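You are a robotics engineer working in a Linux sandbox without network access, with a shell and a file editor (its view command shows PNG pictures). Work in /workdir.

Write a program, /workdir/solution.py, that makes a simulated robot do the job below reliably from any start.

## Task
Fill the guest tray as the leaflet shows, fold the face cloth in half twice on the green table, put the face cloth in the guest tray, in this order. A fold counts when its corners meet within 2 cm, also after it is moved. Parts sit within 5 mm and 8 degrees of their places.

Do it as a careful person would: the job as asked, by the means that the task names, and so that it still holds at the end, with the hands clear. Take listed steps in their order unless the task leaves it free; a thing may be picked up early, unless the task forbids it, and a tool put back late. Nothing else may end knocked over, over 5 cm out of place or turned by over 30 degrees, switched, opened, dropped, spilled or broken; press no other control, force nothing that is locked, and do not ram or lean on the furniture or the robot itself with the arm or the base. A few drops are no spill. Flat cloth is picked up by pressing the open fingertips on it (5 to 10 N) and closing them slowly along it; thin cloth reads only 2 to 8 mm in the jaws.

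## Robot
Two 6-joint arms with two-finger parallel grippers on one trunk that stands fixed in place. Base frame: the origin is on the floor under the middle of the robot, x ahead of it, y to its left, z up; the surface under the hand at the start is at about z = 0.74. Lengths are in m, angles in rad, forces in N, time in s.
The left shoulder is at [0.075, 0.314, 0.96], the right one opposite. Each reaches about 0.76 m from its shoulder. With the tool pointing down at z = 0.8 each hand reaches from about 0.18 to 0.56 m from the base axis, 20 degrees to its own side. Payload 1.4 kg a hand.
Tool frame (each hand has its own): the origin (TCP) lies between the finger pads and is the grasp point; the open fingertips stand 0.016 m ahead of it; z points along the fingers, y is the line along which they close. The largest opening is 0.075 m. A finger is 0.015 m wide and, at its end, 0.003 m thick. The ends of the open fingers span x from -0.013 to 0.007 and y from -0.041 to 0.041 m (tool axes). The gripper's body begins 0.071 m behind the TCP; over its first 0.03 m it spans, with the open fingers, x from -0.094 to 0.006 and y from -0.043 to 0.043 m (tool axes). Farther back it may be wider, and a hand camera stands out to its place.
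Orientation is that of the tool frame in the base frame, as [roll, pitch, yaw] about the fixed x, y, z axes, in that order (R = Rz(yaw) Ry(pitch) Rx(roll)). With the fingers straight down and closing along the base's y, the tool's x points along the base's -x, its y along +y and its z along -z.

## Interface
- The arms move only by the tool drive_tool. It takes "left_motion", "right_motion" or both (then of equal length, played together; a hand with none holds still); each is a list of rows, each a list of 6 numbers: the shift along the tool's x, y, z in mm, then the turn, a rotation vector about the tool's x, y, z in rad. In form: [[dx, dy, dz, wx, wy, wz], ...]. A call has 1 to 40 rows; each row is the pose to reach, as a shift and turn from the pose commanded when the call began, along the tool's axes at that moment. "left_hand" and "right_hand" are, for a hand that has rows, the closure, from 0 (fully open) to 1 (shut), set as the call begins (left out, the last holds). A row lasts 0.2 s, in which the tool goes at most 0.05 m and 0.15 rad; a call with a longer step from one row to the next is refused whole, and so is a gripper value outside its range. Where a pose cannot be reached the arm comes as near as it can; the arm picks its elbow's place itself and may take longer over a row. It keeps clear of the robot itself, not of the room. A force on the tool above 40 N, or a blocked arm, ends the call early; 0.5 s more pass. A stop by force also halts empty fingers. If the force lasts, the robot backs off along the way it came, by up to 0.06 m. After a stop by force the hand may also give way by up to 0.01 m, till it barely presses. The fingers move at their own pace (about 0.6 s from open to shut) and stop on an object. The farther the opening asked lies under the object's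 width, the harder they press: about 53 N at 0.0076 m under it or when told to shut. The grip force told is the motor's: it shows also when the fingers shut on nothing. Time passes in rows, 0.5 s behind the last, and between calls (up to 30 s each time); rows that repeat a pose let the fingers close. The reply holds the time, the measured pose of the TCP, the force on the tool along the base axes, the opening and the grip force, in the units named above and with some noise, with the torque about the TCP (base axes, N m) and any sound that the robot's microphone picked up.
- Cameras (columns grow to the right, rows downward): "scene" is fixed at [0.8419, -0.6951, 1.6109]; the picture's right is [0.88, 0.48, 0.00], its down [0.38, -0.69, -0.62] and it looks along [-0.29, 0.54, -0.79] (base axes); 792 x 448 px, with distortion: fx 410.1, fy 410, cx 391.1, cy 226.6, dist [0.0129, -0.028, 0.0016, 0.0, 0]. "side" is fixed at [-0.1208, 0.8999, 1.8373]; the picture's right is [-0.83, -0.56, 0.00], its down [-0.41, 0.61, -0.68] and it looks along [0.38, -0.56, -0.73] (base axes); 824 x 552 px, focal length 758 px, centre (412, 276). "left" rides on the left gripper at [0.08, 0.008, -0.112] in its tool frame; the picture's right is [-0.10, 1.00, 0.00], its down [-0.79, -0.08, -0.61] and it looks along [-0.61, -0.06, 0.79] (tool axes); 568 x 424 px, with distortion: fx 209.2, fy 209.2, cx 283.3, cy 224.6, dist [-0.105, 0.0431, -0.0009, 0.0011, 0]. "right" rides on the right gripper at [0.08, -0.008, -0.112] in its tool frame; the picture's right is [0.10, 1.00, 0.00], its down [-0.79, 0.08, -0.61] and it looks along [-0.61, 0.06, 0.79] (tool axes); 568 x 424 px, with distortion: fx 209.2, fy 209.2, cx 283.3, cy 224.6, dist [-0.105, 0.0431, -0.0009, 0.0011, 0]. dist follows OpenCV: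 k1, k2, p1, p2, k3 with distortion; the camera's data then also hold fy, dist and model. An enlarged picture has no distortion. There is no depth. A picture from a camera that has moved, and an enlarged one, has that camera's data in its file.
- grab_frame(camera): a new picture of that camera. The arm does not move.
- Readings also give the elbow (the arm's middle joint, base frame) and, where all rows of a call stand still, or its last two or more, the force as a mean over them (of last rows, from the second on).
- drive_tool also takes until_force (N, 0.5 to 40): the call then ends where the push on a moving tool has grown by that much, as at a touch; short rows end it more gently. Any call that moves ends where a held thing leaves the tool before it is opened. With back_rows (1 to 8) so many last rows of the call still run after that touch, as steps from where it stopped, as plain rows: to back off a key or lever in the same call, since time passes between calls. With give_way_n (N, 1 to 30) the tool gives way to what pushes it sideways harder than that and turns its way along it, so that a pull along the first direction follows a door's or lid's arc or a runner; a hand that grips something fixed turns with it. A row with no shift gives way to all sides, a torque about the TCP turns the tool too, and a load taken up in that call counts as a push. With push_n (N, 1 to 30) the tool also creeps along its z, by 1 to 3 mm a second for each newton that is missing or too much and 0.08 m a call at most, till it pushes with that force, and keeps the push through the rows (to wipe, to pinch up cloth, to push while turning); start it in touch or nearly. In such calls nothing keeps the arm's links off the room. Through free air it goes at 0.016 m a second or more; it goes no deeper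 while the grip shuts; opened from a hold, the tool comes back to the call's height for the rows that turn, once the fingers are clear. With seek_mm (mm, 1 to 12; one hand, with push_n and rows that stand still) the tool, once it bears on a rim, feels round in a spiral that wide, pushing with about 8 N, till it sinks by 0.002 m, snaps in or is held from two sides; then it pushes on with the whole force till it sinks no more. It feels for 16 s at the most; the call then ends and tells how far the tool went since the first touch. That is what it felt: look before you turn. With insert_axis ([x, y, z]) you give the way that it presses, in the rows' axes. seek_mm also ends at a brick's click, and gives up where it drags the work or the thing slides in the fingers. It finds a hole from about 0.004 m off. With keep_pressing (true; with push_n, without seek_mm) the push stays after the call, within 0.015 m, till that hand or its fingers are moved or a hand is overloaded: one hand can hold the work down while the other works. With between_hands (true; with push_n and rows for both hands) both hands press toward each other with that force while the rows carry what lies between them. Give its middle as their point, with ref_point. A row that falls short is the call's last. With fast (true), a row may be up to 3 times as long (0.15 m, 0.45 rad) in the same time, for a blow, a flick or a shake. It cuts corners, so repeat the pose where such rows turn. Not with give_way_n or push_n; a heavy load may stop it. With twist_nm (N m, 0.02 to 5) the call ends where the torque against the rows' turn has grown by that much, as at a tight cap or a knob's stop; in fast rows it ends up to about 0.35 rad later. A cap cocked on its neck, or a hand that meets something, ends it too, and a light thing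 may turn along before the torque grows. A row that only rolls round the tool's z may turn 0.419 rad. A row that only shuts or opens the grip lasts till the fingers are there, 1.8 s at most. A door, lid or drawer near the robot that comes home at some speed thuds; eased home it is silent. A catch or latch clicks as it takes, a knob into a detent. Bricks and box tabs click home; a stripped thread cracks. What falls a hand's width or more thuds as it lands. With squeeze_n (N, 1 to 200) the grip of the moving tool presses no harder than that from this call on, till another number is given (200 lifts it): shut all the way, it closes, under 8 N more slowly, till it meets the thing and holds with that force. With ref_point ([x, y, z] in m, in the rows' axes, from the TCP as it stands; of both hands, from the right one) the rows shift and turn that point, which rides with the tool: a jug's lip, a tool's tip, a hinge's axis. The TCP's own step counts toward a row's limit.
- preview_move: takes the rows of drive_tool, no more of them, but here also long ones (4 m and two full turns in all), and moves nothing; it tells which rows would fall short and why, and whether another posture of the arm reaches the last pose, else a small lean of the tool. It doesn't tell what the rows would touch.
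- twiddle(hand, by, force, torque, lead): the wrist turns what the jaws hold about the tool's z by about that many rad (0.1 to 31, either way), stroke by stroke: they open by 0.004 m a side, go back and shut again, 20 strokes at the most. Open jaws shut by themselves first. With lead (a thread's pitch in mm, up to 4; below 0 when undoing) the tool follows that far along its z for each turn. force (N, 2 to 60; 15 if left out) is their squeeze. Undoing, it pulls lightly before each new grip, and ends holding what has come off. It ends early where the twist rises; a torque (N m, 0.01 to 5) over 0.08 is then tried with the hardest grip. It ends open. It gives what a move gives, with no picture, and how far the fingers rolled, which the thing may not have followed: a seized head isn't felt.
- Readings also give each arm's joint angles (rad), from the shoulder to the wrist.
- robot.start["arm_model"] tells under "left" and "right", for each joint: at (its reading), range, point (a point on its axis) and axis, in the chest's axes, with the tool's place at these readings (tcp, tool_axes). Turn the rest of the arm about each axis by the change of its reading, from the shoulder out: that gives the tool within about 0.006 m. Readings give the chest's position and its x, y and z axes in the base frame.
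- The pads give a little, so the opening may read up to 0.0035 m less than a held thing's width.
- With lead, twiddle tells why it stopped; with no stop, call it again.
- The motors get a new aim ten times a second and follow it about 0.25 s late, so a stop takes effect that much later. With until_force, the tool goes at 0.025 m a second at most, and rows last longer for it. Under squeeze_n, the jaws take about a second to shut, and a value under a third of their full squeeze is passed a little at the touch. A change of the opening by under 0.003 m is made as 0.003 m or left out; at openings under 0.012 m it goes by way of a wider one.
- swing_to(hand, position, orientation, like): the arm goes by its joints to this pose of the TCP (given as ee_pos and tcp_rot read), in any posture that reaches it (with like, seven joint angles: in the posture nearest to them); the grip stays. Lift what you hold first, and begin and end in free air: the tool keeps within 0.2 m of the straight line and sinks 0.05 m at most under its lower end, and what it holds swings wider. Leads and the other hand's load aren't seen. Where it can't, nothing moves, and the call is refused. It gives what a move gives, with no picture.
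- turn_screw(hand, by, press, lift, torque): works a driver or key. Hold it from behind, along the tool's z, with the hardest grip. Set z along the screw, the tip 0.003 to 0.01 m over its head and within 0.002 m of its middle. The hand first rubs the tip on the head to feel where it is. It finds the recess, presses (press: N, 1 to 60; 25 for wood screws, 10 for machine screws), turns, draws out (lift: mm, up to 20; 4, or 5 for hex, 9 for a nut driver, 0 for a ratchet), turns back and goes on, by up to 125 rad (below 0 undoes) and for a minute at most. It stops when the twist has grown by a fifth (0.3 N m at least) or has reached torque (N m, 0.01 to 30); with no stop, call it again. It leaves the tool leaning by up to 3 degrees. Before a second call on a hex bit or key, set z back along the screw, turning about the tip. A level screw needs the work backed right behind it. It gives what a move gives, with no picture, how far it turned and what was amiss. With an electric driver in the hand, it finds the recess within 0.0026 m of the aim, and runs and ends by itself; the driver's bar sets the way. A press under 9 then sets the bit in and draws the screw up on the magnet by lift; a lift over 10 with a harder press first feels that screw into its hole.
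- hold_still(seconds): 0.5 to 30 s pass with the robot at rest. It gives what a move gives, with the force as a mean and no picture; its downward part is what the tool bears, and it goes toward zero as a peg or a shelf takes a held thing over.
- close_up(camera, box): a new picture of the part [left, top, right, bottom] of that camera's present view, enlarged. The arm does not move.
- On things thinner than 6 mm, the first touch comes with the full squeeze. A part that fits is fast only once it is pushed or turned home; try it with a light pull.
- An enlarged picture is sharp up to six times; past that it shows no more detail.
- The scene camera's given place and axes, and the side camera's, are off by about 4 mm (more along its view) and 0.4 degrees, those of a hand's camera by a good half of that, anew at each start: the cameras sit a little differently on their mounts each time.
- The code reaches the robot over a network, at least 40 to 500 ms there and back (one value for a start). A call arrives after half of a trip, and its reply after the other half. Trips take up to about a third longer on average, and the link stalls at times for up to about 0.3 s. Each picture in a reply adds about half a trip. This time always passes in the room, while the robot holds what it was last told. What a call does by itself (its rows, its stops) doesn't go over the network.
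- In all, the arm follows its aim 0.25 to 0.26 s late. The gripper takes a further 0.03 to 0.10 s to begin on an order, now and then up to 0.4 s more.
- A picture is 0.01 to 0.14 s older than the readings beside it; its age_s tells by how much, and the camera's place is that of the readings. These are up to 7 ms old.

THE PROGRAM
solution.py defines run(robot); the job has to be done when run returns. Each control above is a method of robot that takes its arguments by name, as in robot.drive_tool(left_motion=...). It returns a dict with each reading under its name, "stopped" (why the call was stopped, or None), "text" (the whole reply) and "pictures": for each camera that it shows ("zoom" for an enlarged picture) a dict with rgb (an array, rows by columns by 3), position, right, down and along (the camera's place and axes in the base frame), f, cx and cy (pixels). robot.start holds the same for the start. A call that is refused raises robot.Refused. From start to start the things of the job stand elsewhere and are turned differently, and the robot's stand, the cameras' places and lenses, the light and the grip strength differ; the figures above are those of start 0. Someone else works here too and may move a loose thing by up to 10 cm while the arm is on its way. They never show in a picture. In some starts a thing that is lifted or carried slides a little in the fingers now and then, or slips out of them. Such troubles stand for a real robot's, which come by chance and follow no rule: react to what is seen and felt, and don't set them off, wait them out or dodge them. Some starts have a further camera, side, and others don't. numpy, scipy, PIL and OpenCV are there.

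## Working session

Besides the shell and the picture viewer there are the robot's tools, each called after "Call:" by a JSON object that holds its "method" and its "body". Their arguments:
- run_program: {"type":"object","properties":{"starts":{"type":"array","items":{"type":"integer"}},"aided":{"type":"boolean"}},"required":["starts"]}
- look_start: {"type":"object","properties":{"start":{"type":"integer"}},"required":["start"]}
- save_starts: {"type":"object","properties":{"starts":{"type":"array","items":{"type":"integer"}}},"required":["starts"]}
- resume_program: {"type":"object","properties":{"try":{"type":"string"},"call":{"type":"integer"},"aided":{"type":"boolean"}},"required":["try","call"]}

Start 0 reads:
t: 0.0
left_ee_pos: [0.2954, 0.5571, 0.9594]
left_tcp_rot: [3.127, 0.007, -3.126]
left_wrist_force: [-0.2, -0.1, 1.0]
left_torque: [0.01, -0.01, 0.01]
left_finger_gap: 0.075
left_gripper_force: 0.0
left_joint angles: [-0.742, 0.407, 0.0, 1.414, 1.307, 1.578, -0.728]
left_elbow: [0.1521, 0.3841, 1.202]
right_ee_pos: [0.2615, -0.0754, 0.9771]
right_tcp_rot: [3.14, 0.006, -3.124]
right_wrist_force: [-0.5, -0.6, 1.1]
right_torque: [-0.01, -0.04, 0.01]
right_finger_gap: 0.075
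right_gripper_force: 0.1
right_joint angles: [0.744, 0.23, 0.0, 1.58, 1.328, 1.574, 0.726]
right_elbow: [0.1189, -0.246, 1.2171]
chest position: [-0.0001, 0.0001, 0.96]
chest axes: [[1.0, -0.0002, 0.0], [0.0002, 1.0, 0.0], [0.0, 0.0, 1.0]]
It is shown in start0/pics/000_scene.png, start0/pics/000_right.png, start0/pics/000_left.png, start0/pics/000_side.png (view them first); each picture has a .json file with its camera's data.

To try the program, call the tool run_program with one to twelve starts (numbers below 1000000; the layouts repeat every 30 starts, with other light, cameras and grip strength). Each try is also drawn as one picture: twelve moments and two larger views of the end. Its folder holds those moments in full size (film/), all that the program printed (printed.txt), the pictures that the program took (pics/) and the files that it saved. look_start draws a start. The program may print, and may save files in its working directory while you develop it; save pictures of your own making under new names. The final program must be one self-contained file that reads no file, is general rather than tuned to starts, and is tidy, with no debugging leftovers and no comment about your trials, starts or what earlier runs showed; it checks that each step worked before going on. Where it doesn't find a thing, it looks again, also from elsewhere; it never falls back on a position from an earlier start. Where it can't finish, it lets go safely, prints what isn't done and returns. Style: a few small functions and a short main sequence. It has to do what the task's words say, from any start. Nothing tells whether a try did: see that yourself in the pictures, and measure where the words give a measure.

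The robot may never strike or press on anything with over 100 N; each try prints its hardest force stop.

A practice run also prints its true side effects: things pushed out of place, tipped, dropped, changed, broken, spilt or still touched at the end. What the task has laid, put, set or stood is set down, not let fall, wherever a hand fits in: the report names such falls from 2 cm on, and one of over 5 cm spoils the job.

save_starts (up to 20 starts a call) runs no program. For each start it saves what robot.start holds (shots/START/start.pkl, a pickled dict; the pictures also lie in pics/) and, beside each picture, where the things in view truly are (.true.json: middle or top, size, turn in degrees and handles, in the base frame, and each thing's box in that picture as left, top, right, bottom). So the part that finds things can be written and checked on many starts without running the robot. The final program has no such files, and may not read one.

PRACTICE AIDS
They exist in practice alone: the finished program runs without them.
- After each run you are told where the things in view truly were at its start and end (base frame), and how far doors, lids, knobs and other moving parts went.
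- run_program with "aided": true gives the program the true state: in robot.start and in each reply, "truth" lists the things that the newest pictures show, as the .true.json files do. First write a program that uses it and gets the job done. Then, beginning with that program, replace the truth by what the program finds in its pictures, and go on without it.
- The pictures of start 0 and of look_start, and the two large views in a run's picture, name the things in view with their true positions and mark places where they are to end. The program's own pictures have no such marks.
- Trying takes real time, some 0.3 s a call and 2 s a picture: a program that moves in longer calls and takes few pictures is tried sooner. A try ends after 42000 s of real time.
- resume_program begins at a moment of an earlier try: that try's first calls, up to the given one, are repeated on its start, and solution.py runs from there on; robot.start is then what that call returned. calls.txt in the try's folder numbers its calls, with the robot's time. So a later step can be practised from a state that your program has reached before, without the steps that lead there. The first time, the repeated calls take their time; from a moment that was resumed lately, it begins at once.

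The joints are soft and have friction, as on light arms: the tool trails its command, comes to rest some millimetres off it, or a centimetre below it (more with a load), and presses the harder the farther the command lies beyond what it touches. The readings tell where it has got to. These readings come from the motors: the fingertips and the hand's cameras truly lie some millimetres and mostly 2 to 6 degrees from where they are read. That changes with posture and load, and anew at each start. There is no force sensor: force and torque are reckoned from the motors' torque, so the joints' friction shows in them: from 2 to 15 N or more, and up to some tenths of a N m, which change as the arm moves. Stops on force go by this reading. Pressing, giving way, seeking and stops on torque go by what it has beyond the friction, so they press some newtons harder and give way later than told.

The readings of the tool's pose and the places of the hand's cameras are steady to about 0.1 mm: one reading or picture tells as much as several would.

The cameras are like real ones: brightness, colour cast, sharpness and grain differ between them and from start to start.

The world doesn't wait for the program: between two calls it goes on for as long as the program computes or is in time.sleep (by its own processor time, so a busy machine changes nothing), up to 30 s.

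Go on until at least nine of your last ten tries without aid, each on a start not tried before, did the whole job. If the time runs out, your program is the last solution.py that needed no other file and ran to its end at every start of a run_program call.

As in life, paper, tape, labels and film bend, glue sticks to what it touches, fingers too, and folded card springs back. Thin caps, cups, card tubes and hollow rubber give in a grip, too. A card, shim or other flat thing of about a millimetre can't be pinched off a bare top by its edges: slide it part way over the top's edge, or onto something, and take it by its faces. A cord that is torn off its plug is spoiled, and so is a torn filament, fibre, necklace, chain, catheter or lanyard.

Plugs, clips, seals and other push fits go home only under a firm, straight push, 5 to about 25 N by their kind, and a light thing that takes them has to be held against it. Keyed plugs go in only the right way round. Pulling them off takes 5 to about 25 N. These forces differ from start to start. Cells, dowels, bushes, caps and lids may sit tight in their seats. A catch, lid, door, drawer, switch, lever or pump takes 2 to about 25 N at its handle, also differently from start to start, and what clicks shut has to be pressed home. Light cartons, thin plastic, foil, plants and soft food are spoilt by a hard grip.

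```bash
cd /workdir; ls -laR . | head -50; for f in start0/pics/*.json; do echo $f; cat $f; echo; done; nproc; free -g; python3 -V
```

```text
.:
total 16
drwxr-xr-x  4 agent agent 4096 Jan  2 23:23 .
drwxr-xr-x 22 root  root  4096 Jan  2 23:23 ..
drwxr-xr-x  2 agent agent 4096 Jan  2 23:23 pics
drwxr-xr-x  3 agent agent 4096 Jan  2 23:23 start0

./pics:
total 8
drwxr-xr-x 2 agent agent 4096 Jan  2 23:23 .
drwxr-xr-x 4 agent agent 4096 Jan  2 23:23 ..

./start0:
total 12
drwxr-xr-x 3 agent agent 4096 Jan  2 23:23 .
drwxr-xr-x 4 agent agent 4096 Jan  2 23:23 ..
drwxr-xr-x 2 agent agent 4096 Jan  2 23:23 pics

./start0/pics:
total 1844
drwxr-xr-x 2 agent agent   4096 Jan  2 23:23 .
drwxr-xr-x 3 agent agent   4096 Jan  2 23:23 ..
-rw-r--r-- 1 agent agent    277 Jan  1  1970 000_left.json
-rw-r--r-- 1 agent agent 323774 Jan  1  1970 000_left.png
-rw-r--r-- 1 agent agent    274 Jan  1  1970 000_right.json
-rw-r--r-- 1 agent agent 379146 Jan  1  1970 000_right.png
-rw-r--r-- 1 agent agent    270 Jan  1  1970 000_scene.json
-rw-r--r-- 1 agent agent 523778 Jan  1  1970 000_scene.png
-rw-r--r-- 1 agent agent    199 Jan  1  1970 000_side.json
-rw-r--r-- 1 agent agent 626780 Jan  1  1970 000_side.png
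start0/pics/000_left.json
{"position": [0.2162, 0.5631, 1.0708], "right": [0.0828, 0.9965, 0.0152], "down": [0.7839, -0.0745, 0.6164], "along": [0.6153, -0.0392, -0.7873], "f": 209.2, "cx": 283.3, "cy": 224.6, "fy": 209.2, "dist": [-0.105, 0.0431, -0.0009, 0.0011, 0], "model": "radial", "age_s": 0.023}
start0/pics/000_right.json
{"position": [0.1818, -0.0844, 1.0886], "right": [-0.1141, 0.9935, 0.0008], "down": [0.7819, 0.0893, 0.617], "along": [0.6128, 0.071, -0.787], "f": 209.2, "cx": 283.3, "cy": 224.6, "fy": 209.2, "dist": [-0.105, 0.0431, -0.0009, 0.0011, 0], "model": "radial", "age_s": 0.039}
start0/pics/000_scene.json
{"position": [0.8419, -0.6951, 1.6109], "right": [0.878, 0.4787, 0.0], "down": [0.3773, -0.692, -0.6154], "along": [-0.2946, 0.5403, -0.7882], "f": 410.1, "cx": 391.1, "cy": 226.6, "fy": 410.0, "dist": [0.0129, -0.028, 0.0016, 0.0, 0], "model": "radial", "age_s": 0.111}
start0/pics/000_side.json
{"position": [-0.1208, 0.8999, 1.8373], "right": [-0.8282, -0.5605, 0.0], "down": [-0.4098, 0.6055, -0.6823], "along": [0.3824, -0.565, -0.7311], "f": 758.3, "cx": 412.0, "cy": 276.0, "age_s": 0.087}
2
               total        used        free      shared  buff/cache   available
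Mem:               3           0           3           0           0           3
Swap:              0           0           0
Python 3.13.15
```

View /workdir/start0/pics/000_scene.png

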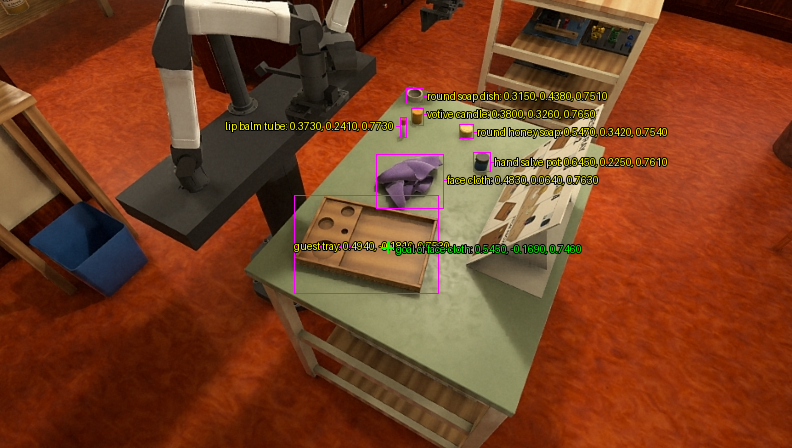

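View /workdir/start0/pics/000_right.png

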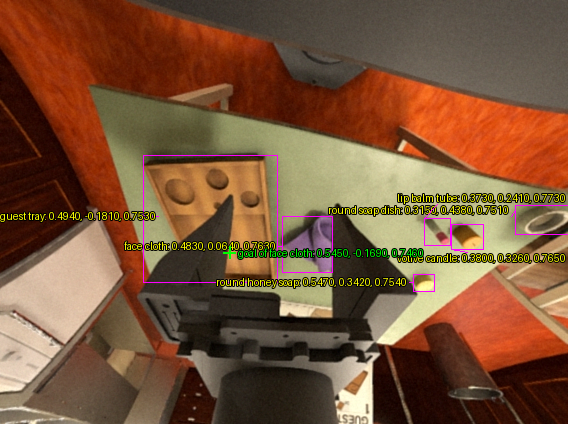

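View /workdir/start0/pics/000_left.png

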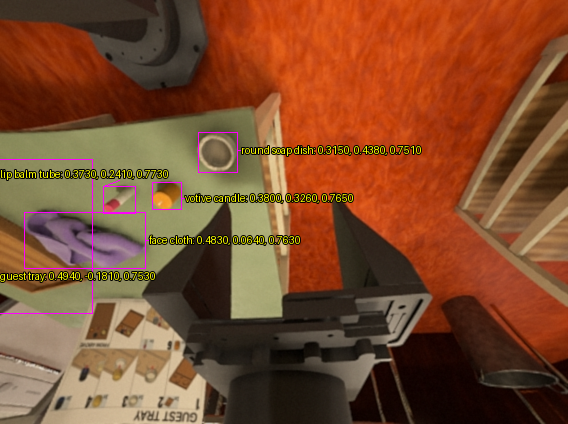

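View /workdir/start0/pics/000_side.png

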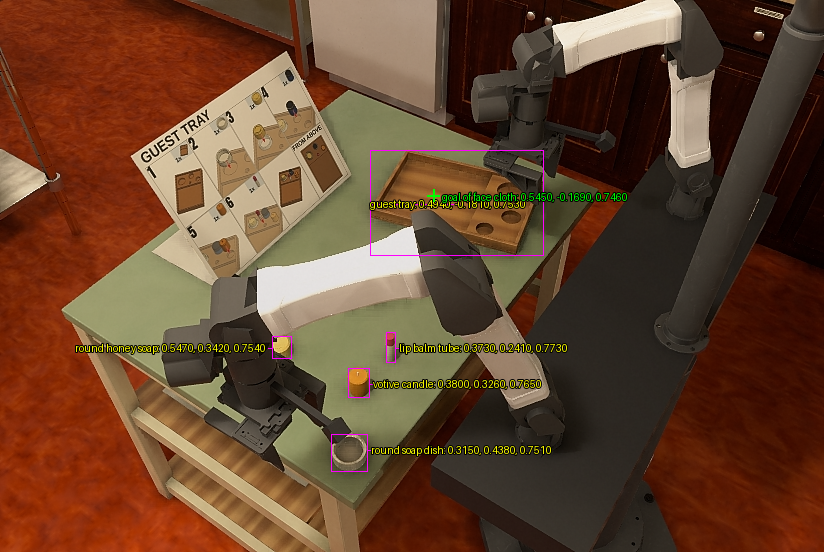

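Call:
{"method": "save_starts", "body": {"starts": [0,1,2,3,4,5,6,7,8,9,10,11,12,13,14,15,16,17,18,19]}}

```text
shots/0: start.pkl, pics/000_scene.true.json, pics/000_right.true.json, pics/000_left.true.json, pics/000_side.true.json
shots/1: start.pkl, pics/000_scene.true.json, pics/000_right.true.json, pics/000_left.true.json, pics/000_side.true.json
shots/2: start.pkl, pics/000_scene.true.json, pics/000_right.true.json, pics/000_left.true.json, pics/000_side.true.json
shots/3: start.pkl, pics/000_scene.true.json, pics/000_right.true.json, pics/000_left.true.json, pics/000_side.true.json
shots/4: start.pkl, pics/000_scene.true.json, pics/000_right.true.json, pics/000_left.true.json, pics/000_side.true.json
shots/5: start.pkl, pics/000_scene.true.json, pics/000_right.true.json, pics/000_left.true.json, pics/000_side.true.json
shots/6: start.pkl, pics/000_scene.true.json, pics/000_right.true.json, pics/000_left.true.json, pics/000_side.true.json
shots/7: start.pkl, pics/000_scene.true.json, pics/000_right.true.json, pics/000_left.true.json, pics/000_side.true.json
shots/8: start.pkl, pics/000_scene.true.json, pics/000_right.true.json, pics/000_left.true.json, pics/000_side.true.json
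shots/9: start.pkl, pics/000_scene.true.json, pics/000_right.true.json, pics/000_left.true.json, pics/000_side.true.json
shots/10: start.pkl, pics/000_scene.true.json, pics/000_right.true.json, pics/000_left.true.json, pics/000_side.true.json
shots/11: start.pkl, pics/000_scene.true.json, pics/000_right.true.json, pics/000_left.true.json, pics/000_side.true.json
shots/12: start.pkl, pics/000_scene.true.json, pics/000_right.true.json, pics/000_left.true.json, pics/000_side.true.json
shots/13: start.pkl, pics/000_scene.true.json, pics/000_right.true.json, pics/000_left.true.json, pics/000_side.true.json
shots/14: start.pkl, pics/000_scene.true.json, pics/000_right.true.json, pics/000_left.true.json, pics/000_side.true.json
shots/15: start.pkl, pics/000_scene.true.json, pics/000_right.true.json, pics/000_left.true.json, pics/000_side.true.json
shots/16: start.pkl, pics/000_scene.true.json, pics/000_right.true.json, pics/000_left.true.json, pics/000_side.true.json
shots/17: start.pkl, pics/000_scene.true.json, pics/000_right.true.json, pics/000_left.true.json, pics/000_side.true.json
shots/18: start.pkl, pics/000_scene.true.json, pics/000_right.true.json, pics/000_left.true.json, pics/000_side.true.json
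shots/19: start.pkl, pics/000_scene.true.json, pics/000_right.true.json, pics/000_left.true.json, pics/000_side.true.json
```

```bash
cd /workdir; ls shots/0 shots/0/pics; cat shots/0/pics/000_scene.true.json; echo; python3 -c "
import pickle
d=pickle.load(open('shots/0/start.pkl','rb'))
for k,v in d.items():
    if k=='pictures':
        for c,p in v.items(): print(c,{a:(b if a!='rgb' else b.shape) for a,b in p.items()})
    else: print(k,':',v)
"; pip list 2>/dev/null
```

```text
shots/0:
pics
start.pkl

shots/0/pics:
000_left.json
000_left.png
000_left.true.json
000_right.json
000_right.png
000_right.true.json
000_scene.json
000_scene.png
000_scene.true.json
000_side.json
000_side.png
000_side.true.json
{"time_s": 0.0, "things": [{"name": "guest tray", "centre": [0.494, -0.181, 0.753], "size": [0.216, 0.32, 0.026], "yaw": 104.0, "tilt": 0, "foot_top_z": [0.74, 0.766], "box": [294, 195, 438, 293]}, {"name": "round soap dish", "centre": [0.315, 0.438, 0.751], "size": [0.056, 0.056, 0.022], "yaw": 122.0, "tilt": 0, "foot_top_z": [0.74, 0.762], "box": [406, 88, 423, 103]}, {"name": "round honey soap", "centre": [0.547, 0.342, 0.754], "size": [0.043, 0.043, 0.028], "yaw": -68.0, "tilt": 0, "foot_top_z": [0.74, 0.768], "box": [459, 124, 473, 138]}, {"name": "hand salve pot", "centre": [0.645, 0.225, 0.761], "size": [0.04, 0.04, 0.042], "yaw": -125.0, "tilt": 0, "foot_top_z": [0.74, 0.782], "box": [473, 152, 490, 171]}, {"name": "votive candle", "centre": [0.38, 0.326, 0.765], "size": [0.035, 0.035, 0.05], "yaw": -129.0, "tilt": 0, "foot_top_z": [0.74, 0.79], "box": [411, 108, 423, 125]}, {"name": "lip balm tube", "centre": [0.373, 0.241, 0.773], "size": [0.016, 0.016, 0.066], "yaw": -109.0, "tilt": 0, "foot_top_z": [0.74, 0.806], "box": [400, 117, 406, 137]}, {"name": "face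 cloth", "centre": [0.483, 0.064, 0.763], "corners": [[0.541, 0.178, 0.743], [0.517, 0.195, 0.745], [0.403, 0.016, 0.757], [0.509, -0.043, 0.747]], "top_z": 0.804, "own_corners": [[0.505, 0.058, 0.743], [0.509, -0.043, 0.747], [0.458, 0.081, 0.798], [0.541, 0.178, 0.743]], "lies_open": 0.24, "box": [376, 154, 443, 208]}, {"name": "green table", "top": [0.61, 0.05, 0.74], "size": [0.88, 0.68], "yaw": -90.0}, {"name": "guest tray", "top": [0.545, -0.169, 0.746], "size": [0.2, 0.2], "yaw": 104.0}]}
stopped : None
text : t: 0.0
left_ee_pos: [0.2954, 0.5571, 0.9594]
left_tcp_rot: [3.127, 0.007, -3.126]
left_wrist_force: [-0.2, -0.1, 1.0]
left_torque: [0.01, -0.01, 0.01]
left_finger_gap: 0.075
left_gripper_force: 0.0
left_joint angles: [-0.742, 0.407, 0.0, 1.414, 1.307, 1.578, -0.728]
left_elbow: [0.1521, 0.3841, 1.202]
right_ee_pos: [0.2615, -0.0754, 0.9771]
right_tcp_rot: [3.14, 0.006, -3.124]
right_wrist_force: [-0.5, -0.6, 1.1]
right_torque: [-0.01, -0.04, 0.01]
right_finger_gap: 0.075
right_gripper_force: 0.1
right_joint angles: [0.744, 0.23, 0.0, 1.58, 1.328, 1.574, 0.726]
right_elbow: [0.1189, -0.246, 1.2171]
chest position: [-0.0001, 0.0001, 0.96]
chest axes: [[1.0, -0.0002, 0.0], [0.0002, 1.0, 0.0], [0.0, 0.0, 1.0]]
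t : 0.0
left_ee_pos : [0.2954, 0.5571, 0.9594]
left_tcp_rot : [3.127, 0.007, -3.126]
left_wrist_force : [-0.2, -0.1, 1.0]
left_torque : [0.01, -0.01, 0.01]
left_finger_gap : 0.075
left_gripper_force : 0.0
left_joint angles : [-0.742, 0.407, 0.0, 1.414, 1.307, 1.578, -0.728]
left_elbow : [0.1521, 0.3841, 1.202]
right_ee_pos : [0.2615, -0.0754, 0.9771]
right_tcp_rot : [3.14, 0.006, -3.124]
right_wrist_force : [-0.5, -0.6, 1.1]
right_torque : [-0.01, -0.04, 0.01]
right_finger_gap : 0.075
right_gripper_force : 0.1
right_joint angles : [0.744, 0.23, 0.0, 1.58, 1.328, 1.574, 0.726]
right_elbow : [0.1189, -0.246, 1.2171]
chest position : [-0.0001, 0.0001, 0.96]
chest axes : [[1.0, -0.0002, 0.0], [0.0002, 1.0, 0.0], [0.0, 0.0, 1.0]]
scene {'position': array([ 0.8419, -0.6951,  1.6109]), 'right': array([0.878 , 0.4787, 0.    ]), 'down': array([ 0.3773, -0.692 , -0.6154]), 'along': array([-0.2946,  0.5403, -0.7882]), 'f': 410.1, 'cx': 391.1, 'cy': 226.6, 'fy': 410.0, 'dist': array([ 0.0129, -0.028 ,  0.0016,  0.    ,  0.    ]), 'model': 'radial', 'age_s': 0.111, 'rgb': (448, 792, 3)}
right {'position': array([ 0.1818, -0.0844,  1.0886]), 'right': array([-1.141e-01,  9.935e-01,  8.000e-04]), 'down': array([0.7819, 0.0893, 0.617 ]), 'along': array([ 0.6128,  0.071 , -0.787 ]), 'f': 209.2, 'cx': 283.3, 'cy': 224.6, 'fy': 209.2, 'dist': array([-0.105 ,  0.0431, -0.0009,  0.0011,  0.    ]), 'model': 'radial', 'age_s': 0.039, 'rgb': (424, 568, 3)}
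left {'position': array([0.2162, 0.5631, 1.0708]), 'right': array([0.0828, 0.9965, 0.0152]), 'down': array([ 0.7839, -0.0745,  0.6164]), 'along': array([ 0.6153, -0.0392, -0.7873]), 'f': 209.2, 'cx': 283.3, 'cy': 224.6, 'fy': 209.2, 'dist': array([-0.105 ,  0.0431, -0.0009,  0.0011,  0.    ]), 'model': 'radial', 'age_s': 0.023, 'rgb': (424, 568, 3)}
side {'position': array([-0.1208,  0.8999,  1.8373]), 'right': array([-0.8282, -0.5605,  0.    ]), 'down': array([-0.4098,  0.6055, -0.6823]), 'along': array([ 0.3824, -0.565 , -0.7311]), 'f': 758.3, 'cx': 412.0, 'cy': 276.0, 'age_s': 0.087, 'rgb': (552, 824, 3)}
arm_model : {'left': {'at': [-0.74229, 0.40649, 0.0, 1.41424, 1.30655, 1.57725, -0.7271], 'range': [[-2.58309, 3.01942], [-1.53589, 2.05949], [0.0, 0.0], [0.03491, 3.05433], [-1.53589, 1.53589], [0.03491, 3.10669], [-2.05949, 2.05949]], 'point': [[0.06, 0.3, -0.0409], [0.0748, 0.3135, 0.0], [0.0748, 0.3135, 0.0], [0.1517, 0.3841, 0.2425], [0.3375, 0.5546, 0.24], [0.3674, 0.582, 0.1666], [0.3385, 0.5558, 0.1307]], 'axis': [[0.0, 0.0, -1.0], [-0.676, 0.7369, 0.0], [0.0, 0.0, 0.0], [-0.676, 0.7369, 0.0], [-0.676, 0.7369, 0.0], [0.7368, 0.676, 0.0143], [-0.0062, -0.0144, 0.9999]], 'slides': [False, False, False, False, False, False, False], 'tcp': [0.2953, 0.557, -0.0006], 'tool_axes': [[-0.9999, -0.0152, -0.0064], [-0.0153, 0.9998, 0.0143], [0.0062, 0.0144, -0.9999]]}, 'right': {'at': [0.74421, 0.22986, 0.0, 1.57882, 1.3282, 1.57376, 0.72623], 'range': [[-2.58309, 3.01942], [-1.53589, 2.05949], [0.0, 0.0], [0.03491, 3.05433], [-1.53589, 1.53589], [0.03491, 3.10669], [-2.05949, 2.05949]], 'point': [[0.06, -0.3, -0.0409], [0.0747, -0.2864, 0.0], [0.0747, -0.2864, 0.0], [0.1189, -0.2457, 0.2571], [0.3045, -0.0748, 0.2577], [0.3338, -0.0479, 0.1838], [0.305, -0.0746, 0.1484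]], 'axis': [[0.0, 0.0, 1.0], [-0.6774, 0.7356, 0.0], [0.0, 0.0, 0.0], [-0.6774, 0.7356, 0.0], [-0.6774, 0.7356, 0.0], [-0.7356, -0.6774, -0.0048], [0.0056, 0.0011, -1.0]], 'slides': [False, False, False, False, False, False, False], 'tcp': [0.2617, -0.0752, 0.0171], 'tool_axes': [[-0.9998, -0.0179, -0.0056], [-0.0179, 0.9998, 0.001], [0.0056, 0.0011, -1.0]]}}
```

Call:
{"method": "save_starts", "body": {"starts": [20,21,22,23,24,25,26,27,28,29,30,31,32,33,34,35,36,37,38,39]}}

```text
shots/20: start.pkl, pics/000_scene.true.json, pics/000_right.true.json, pics/000_left.true.json, pics/000_side.true.json
shots/21: start.pkl, pics/000_scene.true.json, pics/000_right.true.json, pics/000_left.true.json, pics/000_side.true.json
shots/22: start.pkl, pics/000_scene.true.json, pics/000_right.true.json, pics/000_left.true.json, pics/000_side.true.json
shots/23: start.pkl, pics/000_scene.true.json, pics/000_right.true.json, pics/000_left.true.json, pics/000_side.true.json
shots/24: start.pkl, pics/000_scene.true.json, pics/000_right.true.json, pics/000_left.true.json, pics/000_side.true.json
shots/25: start.pkl, pics/000_scene.true.json, pics/000_right.true.json, pics/000_left.true.json, pics/000_side.true.json
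shots/26: start.pkl, pics/000_scene.true.json, pics/000_right.true.json, pics/000_left.true.json, pics/000_side.true.json
shots/27: start.pkl, pics/000_scene.true.json, pics/000_right.true.json, pics/000_left.true.json, pics/000_side.true.json
shots/28: start.pkl, pics/000_scene.true.json, pics/000_right.true.json, pics/000_left.true.json, pics/000_side.true.json
shots/29: start.pkl, pics/000_scene.true.json, pics/000_right.true.json, pics/000_left.true.json, pics/000_side.true.json
shots/30: start.pkl, pics/000_scene.true.json, pics/000_right.true.json, pics/000_left.true.json, pics/000_side.true.json
shots/31: start.pkl, pics/000_scene.true.json, pics/000_right.true.json, pics/000_left.true.json, pics/000_side.true.json
shots/32: start.pkl, pics/000_scene.true.json, pics/000_right.true.json, pics/000_left.true.json, pics/000_side.true.json
shots/33: start.pkl, pics/000_scene.true.json, pics/000_right.true.json, pics/000_left.true.json, pics/000_side.true.json
shots/34: start.pkl, pics/000_scene.true.json, pics/000_right.true.json, pics/000_left.true.json, pics/000_side.true.json
shots/35: start.pkl, pics/000_scene.true.json, pics/000_right.true.json, pics/000_left.true.json, pics/000_side.true.json
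shots/36: start.pkl, pics/000_scene.true.json, pics/000_right.true.json, pics/000_left.true.json, pics/000_side.true.json
shots/37: start.pkl, pics/000_scene.true.json, pics/000_right.true.json, pics/000_left.true.json, pics/000_side.true.json
shots/38: start.pkl, pics/000_scene.true.json, pics/000_right.true.json, pics/000_left.true.json, pics/000_side.true.json
shots/39: start.pkl, pics/000_scene.true.json, pics/000_right.true.json, pics/000_left.true.json, pics/000_side.true.json
```

```bash
cd /workdir; python3 -c "
import numpy, scipy, cv2, PIL; print(numpy.__version__, scipy.__version__, cv2.__version__, PIL.__version__)
import pkgutil; print([m.name for m in pkgutil.iter_modules() if 'site-packages' in str(m.module_finder)])
"; which gcc g++ cc clang; python3 - <<'E'
import json,glob,pickle
for s in range(20):
    T={}
    for f in glob.glob(f'shots/{s}/pics/*.true.json'):
        for t in json.load(open(f))['things']:
            T[(t['name'],'top' in t)]=t
    d=pickle.load(open(f'shots/{s}/start.pkl','rb'))
    print('==',s,list(d['pictures']),d['left_ee_pos'],d['right_ee_pos'],d['chest position'])
    for k,t in T.items():
        print('   ',k[0],t.get('centre',t.get('top')),t.get('size'),t.get('yaw'),t.get('lies_open',''),t.get('top_z',''))
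E
```

```text
2.3.5 1.16.1 4.12.0 12.3.0
['OpenGL', 'PIL', 'absl', 'etils', 'fsspec', 'glfw', 'importlib_resources', 'mujoco', 'numpy', 'scipy', 'typing_extensions', 'zipp']
== 0 ['scene', 'right', 'left', 'side'] [0.2954, 0.5571, 0.9594] [0.2615, -0.0754, 0.9771] [-0.0001, 0.0001, 0.96]
    guest tray [0.494, -0.181, 0.753] [0.216, 0.32, 0.026] 104.0  
    round soap dish [0.315, 0.438, 0.751] [0.056, 0.056, 0.022] 122.0  
    round honey soap [0.547, 0.342, 0.754] [0.043, 0.043, 0.028] -68.0  
    hand salve pot [0.645, 0.225, 0.761] [0.04, 0.04, 0.042] -125.0  
    votive candle [0.38, 0.326, 0.765] [0.035, 0.035, 0.05] -129.0  
    lip balm tube [0.373, 0.241, 0.773] [0.016, 0.016, 0.066] -109.0  
    face cloth [0.483, 0.064, 0.763] None None 0.24 0.804
    green table [0.61, 0.05, 0.74] [0.88, 0.68] -90.0  
    guest tray [0.545, -0.169, 0.746] [0.2, 0.2] 104.0  
== 1 ['scene', 'right', 'left', 'side'] [0.282, 0.4352, 0.9537] [0.3658, -0.2024, 0.9564] [-0.0001, 0.0002, 0.9601]
    guest tray [0.424, -0.289, 0.753] [0.216, 0.32, 0.026] -80.0  
    round soap dish [0.579, 0.086, 0.751] [0.056, 0.056, 0.022] -13.0  
    round honey soap [0.298, 0.025, 0.754] [0.043, 0.043, 0.028] -94.0  
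    hand salve pot [0.536, 0.176, 0.761] [0.04, 0.04, 0.042] 9.0  
    votive candle [0.723, 0.288, 0.765] [0.035, 0.035, 0.05] -126.0  
    lip balm tube [0.294, 0.165, 0.773] [0.016, 0.016, 0.066] -80.0  
    face cloth [0.439, 0.009, 0.761] None None 0.26 0.794
    green table [0.56, -0.05, 0.74] [0.88, 0.68] -90.0  
    guest tray [0.373, -0.298, 0.746] [0.2, 0.2] -80.0  
    guest tray leaflet [0.754, -0.163, 0.873] [0.42, 0.193, 0.265] -94.0  
== 2 ['scene', 'right', 'left', 'side'] [0.2825, 0.565, 0.9584] [0.2572, -0.0855, 0.9894] [-0.0001, 0.0001, 0.9598]
    guest tray [0.522, -0.146, 0.753] [0.216, 0.32, 0.026] 103.0  
    round soap dish [0.659, 0.436, 0.751] [0.056, 0.056, 0.022] 175.0  
    round honey soap [0.313, 0.382, 0.754] [0.043, 0.043, 0.028] 87.0  
    hand salve pot [0.537, 0.484, 0.761] [0.04, 0.04, 0.042] 3.0  
    votive candle [0.368, 0.18, 0.765] [0.035, 0.035, 0.05] 54.0  
    lip balm tube [0.462, 0.41, 0.773] [0.016, 0.016, 0.066] -51.0  
    face cloth [0.516, 0.185, 0.763] None None 0.23 0.798
    green table [0.61, 0.1, 0.74] [0.88, 0.68] -90.0  
    guest tray [0.572, -0.134, 0.746] [0.2, 0.2] 103.0  
== 3 ['scene', 'right', 'left', 'side'] [0.2789, 0.4393, 0.9786] [0.3235, -0.2237, 0.9858] [-0.0001, 0.0, 0.96]
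    guest tray [0.475, -0.27, 0.753] [0.216, 0.32, 0.026] 176.0  
    round soap dish [0.513, 0.249, 0.751] [0.056, 0.056, 0.022] -104.0  
    round honey soap [0.409, 0.286, 0.754] [0.043, 0.043, 0.028] -87.0  
    hand salve pot [0.323, 0.177, 0.761] [0.04, 0.04, 0.042] -53.0  
    votive candle [0.33, 0.036, 0.765] [0.035, 0.035, 0.05] 67.0  
    lip balm tube [0.404, 0.182, 0.773] [0.016, 0.016, 0.066] -85.0  
    face cloth [0.453, 0.048, 0.758] None None 0.31 0.799
    green table [0.61, -0.05, 0.74] [0.88, 0.68] -90.0  
    guest tray [0.478, -0.218, 0.746] [0.2, 0.2] 176.0  
== 4 ['scene', 'right', 'left', 'side'] [0.252, 0.4749, 1.0177] [0.3199, -0.085, 0.9569] [-0.0, 0.0, 0.96]
    guest tray [0.476, -0.182, 0.753] [0.216, 0.32, 0.026] -89.0  
    round soap dish [0.53, 0.209, 0.751] [0.056, 0.056, 0.022] 19.0  
    round honey soap [0.311, 0.183, 0.754] [0.043, 0.043, 0.028] -62.0  
    hand salve pot [0.539, 0.307, 0.761] [0.04, 0.04, 0.042] 49.0  
    votive candle [0.332, 0.373, 0.765] [0.035, 0.035, 0.05] 96.0  
    lip balm tube [0.391, 0.212, 0.773] [0.016, 0.016, 0.066] -106.0  
    face cloth [0.439, 0.059, 0.761] None None 0.26 0.794
    green table [0.56, 0.0, 0.74] [0.88, 0.68] -90.0  
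    guest tray [0.424, -0.183, 0.746] [0.2, 0.2] -89.0  
== 5 ['scene', 'right', 'left', 'side'] [0.2606, 0.4641, 0.9966] [0.305, -0.1285, 0.9569] [0.0, -0.0, 0.9601]
    guest tray [0.514, -0.254, 0.753] [0.216, 0.32, 0.026] 116.0  
    round soap dish [0.642, 0.275, 0.751] [0.056, 0.056, 0.022] 13.0  
    round honey soap [0.39, 0.206, 0.754] [0.043, 0.043, 0.028] 178.0  
    hand salve pot [0.595, 0.081, 0.761] [0.04, 0.04, 0.042] 59.0  
    votive candle [0.495, 0.369, 0.765] [0.035, 0.035, 0.05] -48.0  
    lip balm tube [0.553, 0.281, 0.773] [0.016, 0.016, 0.066] -115.0  
    face cloth [0.489, 0.059, 0.761] None None 0.26 0.794
    green table [0.61, 0.0, 0.74] [0.88, 0.68] -90.0  
    guest tray [0.561, -0.231, 0.746] [0.2, 0.2] 116.0  
== 6 ['scene', 'right', 'left', 'side'] [0.3146, 0.5326, 0.9581] [0.3115, -0.1117, 0.9568] [0.0001, 0.0, 0.9599]
    guest tray [0.49, -0.192, 0.753] [0.216, 0.32, 0.026] 168.0  
    round soap dish [0.748, 0.284, 0.751] [0.056, 0.056, 0.022] 126.0  
    round honey soap [0.634, 0.195, 0.754] [0.043, 0.043, 0.028] -131.0  
    hand salve pot [0.694, 0.431, 0.761] [0.04, 0.04, 0.042] -4.0  
    votive candle [0.386, 0.182, 0.765] [0.035, 0.035, 0.05] -64.0  
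    lip balm tube [0.422, 0.314, 0.773] [0.016, 0.016, 0.066] -93.0  
    face cloth [0.539, 0.109, 0.761] None None 0.26 0.794
    green table [0.66, 0.05, 0.74] [0.88, 0.68] -90.0  
    guest tray [0.501, -0.142, 0.746] [0.2, 0.2] 168.0  
== 7 ['scene', 'right', 'left', 'side'] [0.3065, 0.5404, 0.9572] [0.3217, -0.0849, 0.9573] [0.0, -0.0001, 0.9599]
    guest tray [0.494, -0.202, 0.753] [0.216, 0.32, 0.026] -70.0  
    round soap dish [0.515, 0.358, 0.751] [0.056, 0.056, 0.022] 13.0  
    round honey soap [0.33, 0.288, 0.754] [0.043, 0.043, 0.028] -59.0  
    hand salve pot [0.596, 0.236, 0.761] [0.04, 0.04, 0.042] 71.0  
    votive candle [0.444, 0.223, 0.765] [0.035, 0.035, 0.05] 167.0  
    lip balm tube [0.38, 0.367, 0.773] [0.016, 0.016, 0.066] -87.0  
    face cloth [0.545, 0.084, 0.763] None None 0.23 0.804
    green table [0.61, 0.05, 0.74] [0.88, 0.68] -90.0  
    guest tray [0.445, -0.22, 0.746] [0.2, 0.2] -70.0  
== 8 ['scene', 'right', 'left', 'side'] [0.2802, 0.4341, 0.9552] [0.3223, -0.2265, 0.9559] [-0.0002, -0.0001, 0.9599]
    guest tray [0.547, -0.289, 0.753] [0.216, 0.32, 0.026] 82.0  
    round soap dish [0.65, 0.159, 0.751] [0.056, 0.056, 0.022] 148.0  
    round honey soap [0.567, 0.23, 0.754] [0.043, 0.043, 0.028] 106.0  
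    hand salve pot [0.397, 0.037, 0.761] [0.04, 0.04, 0.042] -175.0  
    votive candle [0.433, 0.182, 0.765] [0.035, 0.035, 0.05] 107.0  
    lip balm tube [0.527, 0.144, 0.773] [0.016, 0.016, 0.066] -55.0  
    face cloth [0.539, -0.041, 0.761] None None 0.26 0.794
    green table [0.66, -0.1, 0.74] [0.88, 0.68] -90.0  
    guest tray [0.599, -0.296, 0.746] [0.2, 0.2] 82.0  
== 9 ['scene', 'right', 'left', 'side'] [0.2639, 0.4597, 0.9903] [0.3103, -0.1146, 0.9573] [0.0, -0.0, 0.9602]
    guest tray [0.431, -0.243, 0.753] [0.216, 0.32, 0.026] 40.0  
    round soap dish [0.551, 0.252, 0.751] [0.056, 0.056, 0.022] 174.0  
    round honey soap [0.528, 0.135, 0.754] [0.043, 0.043, 0.028] 46.0  
    hand salve pot [0.621, 0.37, 0.761] [0.04, 0.04, 0.042] -19.0  
    votive candle [0.476, 0.332, 0.765] [0.035, 0.035, 0.05] -98.0  
    lip balm tube [0.415, 0.324, 0.773] [0.016, 0.016, 0.066] -60.0  
    face cloth [0.439, 0.059, 0.761] None None 0.26 0.794
    green table [0.56, 0.0, 0.74] [0.88, 0.68] -90.0  
    guest tray [0.465, -0.282, 0.746] [0.2, 0.2] 40.0  
== 10 ['scene', 'right', 'left', 'side'] [0.2651, 0.4547, 0.9814] [0.3046, -0.1317, 0.9571] [-0.0001, -0.0002, 0.9599]
    guest tray [0.472, -0.252, 0.753] [0.216, 0.32, 0.026] -13.0  
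    round soap dish [0.576, 0.349, 0.751] [0.056, 0.056, 0.022] -90.0  
    round honey soap [0.569, 0.264, 0.754] [0.043, 0.043, 0.028] 55.0  
    hand salve pot [0.374, 0.339, 0.761] [0.04, 0.04, 0.042] -50.0  
    votive candle [0.311, 0.162, 0.765] [0.035, 0.035, 0.05] -1.0  
    lip balm tube [0.485, 0.225, 0.773] [0.016, 0.016, 0.066] -93.0  
    face cloth [0.534, 0.08, 0.758] None None 0.3 0.791
    green table [0.61, 0.0, 0.74] [0.88, 0.68] -90.0  
    guest tray [0.461, -0.302, 0.746] [0.2, 0.2] -13.0  
== 11 ['scene', 'right', 'left', 'side'] [0.3695, 0.3123, 0.9561] [0.2666, -0.0478, 0.9985] [0.0001, 0.0002, 0.9601]
    guest tray [0.379, -0.123, 0.753] [0.216, 0.32, 0.026] -67.0  
    round soap dish [0.275, 0.483, 0.751] [0.056, 0.056, 0.022] 76.0  
    round honey soap [0.233, 0.185, 0.754] [0.043, 0.043, 0.028] -177.0  
    hand salve pot [0.502, 0.446, 0.761] [0.04, 0.04, 0.042] -45.0  
    votive candle [0.226, 0.304, 0.765] [0.035, 0.035, 0.05] 52.0  
    lip balm tube [0.41, 0.451, 0.773] [0.016, 0.016, 0.066] -99.0  
    face cloth [0.394, 0.211, 0.757] None None 0.36 0.797
    green table [0.51, 0.1, 0.74] [0.88, 0.68] -90.0  
    guest tray [0.331, -0.143, 0.746] [0.2, 0.2] -67.0  
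    guest tray leaflet [0.701, 0.149, 0.873] [0.42, 0.193, 0.265] -87.0  
== 12 ['scene', 'right', 'left', 'side'] [0.3117, 0.1131, 0.9915] [0.2555, -0.0873, 1.0084] [0.0001, -0.0, 0.9601]
    guest tray [0.458, -0.21, 0.753] [0.216, 0.32, 0.026] -108.0  
    round soap dish [0.592, 0.041, 0.751] [0.056, 0.056, 0.022] -169.0  
    round honey soap [0.29, 0.229, 0.754] [0.043, 0.043, 0.028] 106.0  
    hand salve pot [0.421, 0.357, 0.761] [0.04, 0.04, 0.042] -130.0  
    votive candle [0.539, 0.161, 0.765] [0.035, 0.035, 0.05] 44.0  
    lip balm tube [0.353, 0.166, 0.773] [0.016, 0.016, 0.066] -68.0  
    face cloth [0.406, 0.071, 0.763] None None 0.24 0.804
    green table [0.56, 0.0, 0.74] [0.88, 0.68] -90.0  
    guest tray [0.409, -0.194, 0.746] [0.2, 0.2] -108.0  
== 13 ['scene', 'right', 'left', 'side'] [0.2781, 0.4439, 0.9795] [0.3034, -0.1318, 1.0011] [0.0, -0.0001, 0.96]
    guest tray [0.478, -0.291, 0.753] [0.216, 0.32, 0.026] -80.0  
    round soap dish [0.348, 0.241, 0.751] [0.056, 0.056, 0.022] 28.0  
    round honey soap [0.665, 0.1, 0.754] [0.043, 0.043, 0.028] -138.0  
    hand salve pot [0.494, 0.353, 0.761] [0.04, 0.04, 0.042] -152.0  
    votive candle [0.577, 0.186, 0.765] [0.035, 0.035, 0.05] 168.0  
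    lip balm tube [0.361, 0.309, 0.773] [0.016, 0.016, 0.066] -119.0  
    face cloth [0.441, 0.026, 0.763] None None 0.23 0.804
    green table [0.61, 0.0, 0.74] [0.88, 0.68] -90.0  
    guest tray [0.426, -0.3, 0.746] [0.2, 0.2] -80.0  
== 14 ['scene', 'right', 'left', 'side'] [0.3027, 0.3914, 0.9561] [0.3143, -0.2369, 0.992] [0.0002, 0.0001, 0.9599]
    guest tray [0.444, -0.382, 0.753] [0.216, 0.32, 0.026] -104.0  
    round soap dish [0.488, 0.151, 0.751] [0.056, 0.056, 0.022] 1.0  
    round honey soap [0.492, 0.006, 0.754] [0.043, 0.043, 0.028] -164.0  
    hand salve pot [0.254, 0.173, 0.761] [0.04, 0.04, 0.042] 55.0  
    votive candle [0.377, 0.129, 0.765] [0.035, 0.035, 0.05] -110.0  
    lip balm tube [0.399, 0.259, 0.773] [0.016, 0.016, 0.066] -92.0  
    face cloth [0.361, -0.071, 0.764] None None 0.24 0.805
    green table [0.51, -0.1, 0.74] [0.88, 0.68] -90.0  
    guest tray [0.393, -0.37, 0.746] [0.2, 0.2] -104.0  
== 15 ['scene', 'right', 'left', 'side'] [0.2473, 0.4822, 0.9888] [0.3062, -0.1271, 0.9567] [-0.0001, -0.0, 0.9598]
    guest tray [0.518, -0.189, 0.753] [0.216, 0.32, 0.026] 151.0  
    round soap dish [0.342, 0.327, 0.751] [0.056, 0.056, 0.022] -60.0  
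    round honey soap [0.486, 0.377, 0.754] [0.043, 0.043, 0.028] -136.0  
    hand salve pot [0.595, 0.382, 0.761] [0.04, 0.04, 0.042] -56.0  
    votive candle [0.362, 0.191, 0.765] [0.035, 0.035, 0.05] 25.0  
    lip balm tube [0.547, 0.261, 0.773] [0.016, 0.016, 0.066] -108.0  
    face cloth [0.471, 0.131, 0.762] None None 0.26 0.801
    green table [0.61, 0.05, 0.74] [0.88, 0.68] -90.0  
    guest tray [0.543, -0.143, 0.746] [0.2, 0.2] 151.0  
== 16 ['scene', 'right', 'left', 'side'] [0.3307, 0.2181, 0.9563] [0.3154, -0.1067, 0.9566] [-0.0, 0.0001, 0.9599]
    guest tray [0.478, -0.208, 0.753] [0.216, 0.32, 0.026] 82.0  
    round soap dish [0.439, 0.436, 0.751] [0.056, 0.056, 0.022] -68.0  
    round honey soap [0.334, 0.409, 0.754] [0.043, 0.043, 0.028] -167.0  
    hand salve pot [0.349, 0.279, 0.761] [0.04, 0.04, 0.042] 153.0  
    votive candle [0.316, 0.193, 0.765] [0.035, 0.035, 0.05] 31.0  
    lip balm tube [0.453, 0.272, 0.773] [0.016, 0.016, 0.066] -128.0  
    face cloth [0.493, 0.15, 0.764] None None 0.24 0.804
    green table [0.56, 0.05, 0.74] [0.88, 0.68] -90.0  
    guest tray [0.53, -0.215, 0.746] [0.2, 0.2] 82.0  
== 17 ['scene', 'right', 'left', 'side'] [0.2745, 0.4455, 0.9549] [0.2916, -0.1636, 1.0234] [-0.0001, -0.0001, 0.96]
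    guest tray [0.523, -0.219, 0.753] [0.216, 0.32, 0.026] -90.0  
    round soap dish [0.593, 0.296, 0.751] [0.056, 0.056, 0.022] 15.0  
    round honey soap [0.385, 0.279, 0.754] [0.043, 0.043, 0.028] 99.0  
    hand salve pot [0.369, 0.08, 0.761] [0.04, 0.04, 0.042] -31.0  
    votive candle [0.668, -0.023, 0.765] [0.035, 0.035, 0.05] -54.0  
    lip balm tube [0.439, 0.155, 0.773] [0.016, 0.016, 0.066] -87.0  
    face cloth [0.502, 0.053, 0.763] None None 0.25 0.799
    green table [0.66, -0.05, 0.74] [0.88, 0.68] -90.0  
    guest tray [0.471, -0.22, 0.746] [0.2, 0.2] -90.0  
== 18 ['scene', 'right', 'left', 'side'] [0.2801, 0.4336, 0.9564] [0.3523, -0.1753, 0.9569] [0.0001, -0.0, 0.96]
    guest tray [0.44, -0.262, 0.753] [0.216, 0.32, 0.026] 81.0  
    round soap dish [0.316, 0.028, 0.751] [0.056, 0.056, 0.022] -87.0  
    round honey soap [0.635, 0.315, 0.754] [0.043, 0.043, 0.028] -66.0  
    hand salve pot [0.547, 0.244, 0.761] [0.04, 0.04, 0.042] -178.0  
    votive candle [0.537, -0.075, 0.765] [0.035, 0.035, 0.05] 43.0  
    lip balm tube [0.33, 0.22, 0.773] [0.016, 0.016, 0.066] -108.0  
    face cloth [0.426, 0.032, 0.759] None None 0.34 0.804
    green table [0.56, -0.05, 0.74] [0.88, 0.68] -90.0  
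    guest tray [0.491, -0.271, 0.746] [0.2, 0.2] 81.0  
    guest tray leaflet [0.754, -0.055, 0.873] [0.42, 0.193, 0.265] -87.0  
== 19 ['scene', 'right', 'left', 'side'] [0.2768, 0.4406, 0.9543] [0.3252, -0.222, 0.9565] [-0.0, -0.0001, 0.9599]
    guest tray [0.399, -0.274, 0.753] [0.216, 0.32, 0.026] -85.0  
    round soap dish [0.28, 0.269, 0.751] [0.056, 0.056, 0.022] -104.0  
    round honey soap [0.629, 0.304, 0.754] [0.043, 0.043, 0.028] 173.0  
    hand salve pot [0.74, 0.214, 0.761] [0.04, 0.04, 0.042] 158.0  
    votive candle [0.552, 0.067, 0.765] [0.035, 0.035, 0.05] 179.0  
    lip balm tube [0.471, 0.186, 0.773] [0.016, 0.016, 0.066] -64.0  
    face cloth [0.456, -0.034, 0.762] None None 0.24 0.794
    green table [0.56, -0.05, 0.74] [0.88, 0.68] -90.0  
    guest tray [0.347, -0.279, 0.746] [0.2, 0.2] -85.0  which: no gcc in (/usr/local/sbin:/usr/local/bin:/usr/sbin:/usr/bin:/sbin:/bin)
which: no g++ in (/usr/local/sbin:/usr/local/bin:/usr/sbin:/usr/bin:/sbin:/bin)
which: no cc in (/usr/local/sbin:/usr/local/bin:/usr/sbin:/usr/bin:/sbin:/bin)
which: no clang in (/usr/local/sbin:/usr/local/bin:/usr/sbin:/usr/bin:/sbin:/bin)
```

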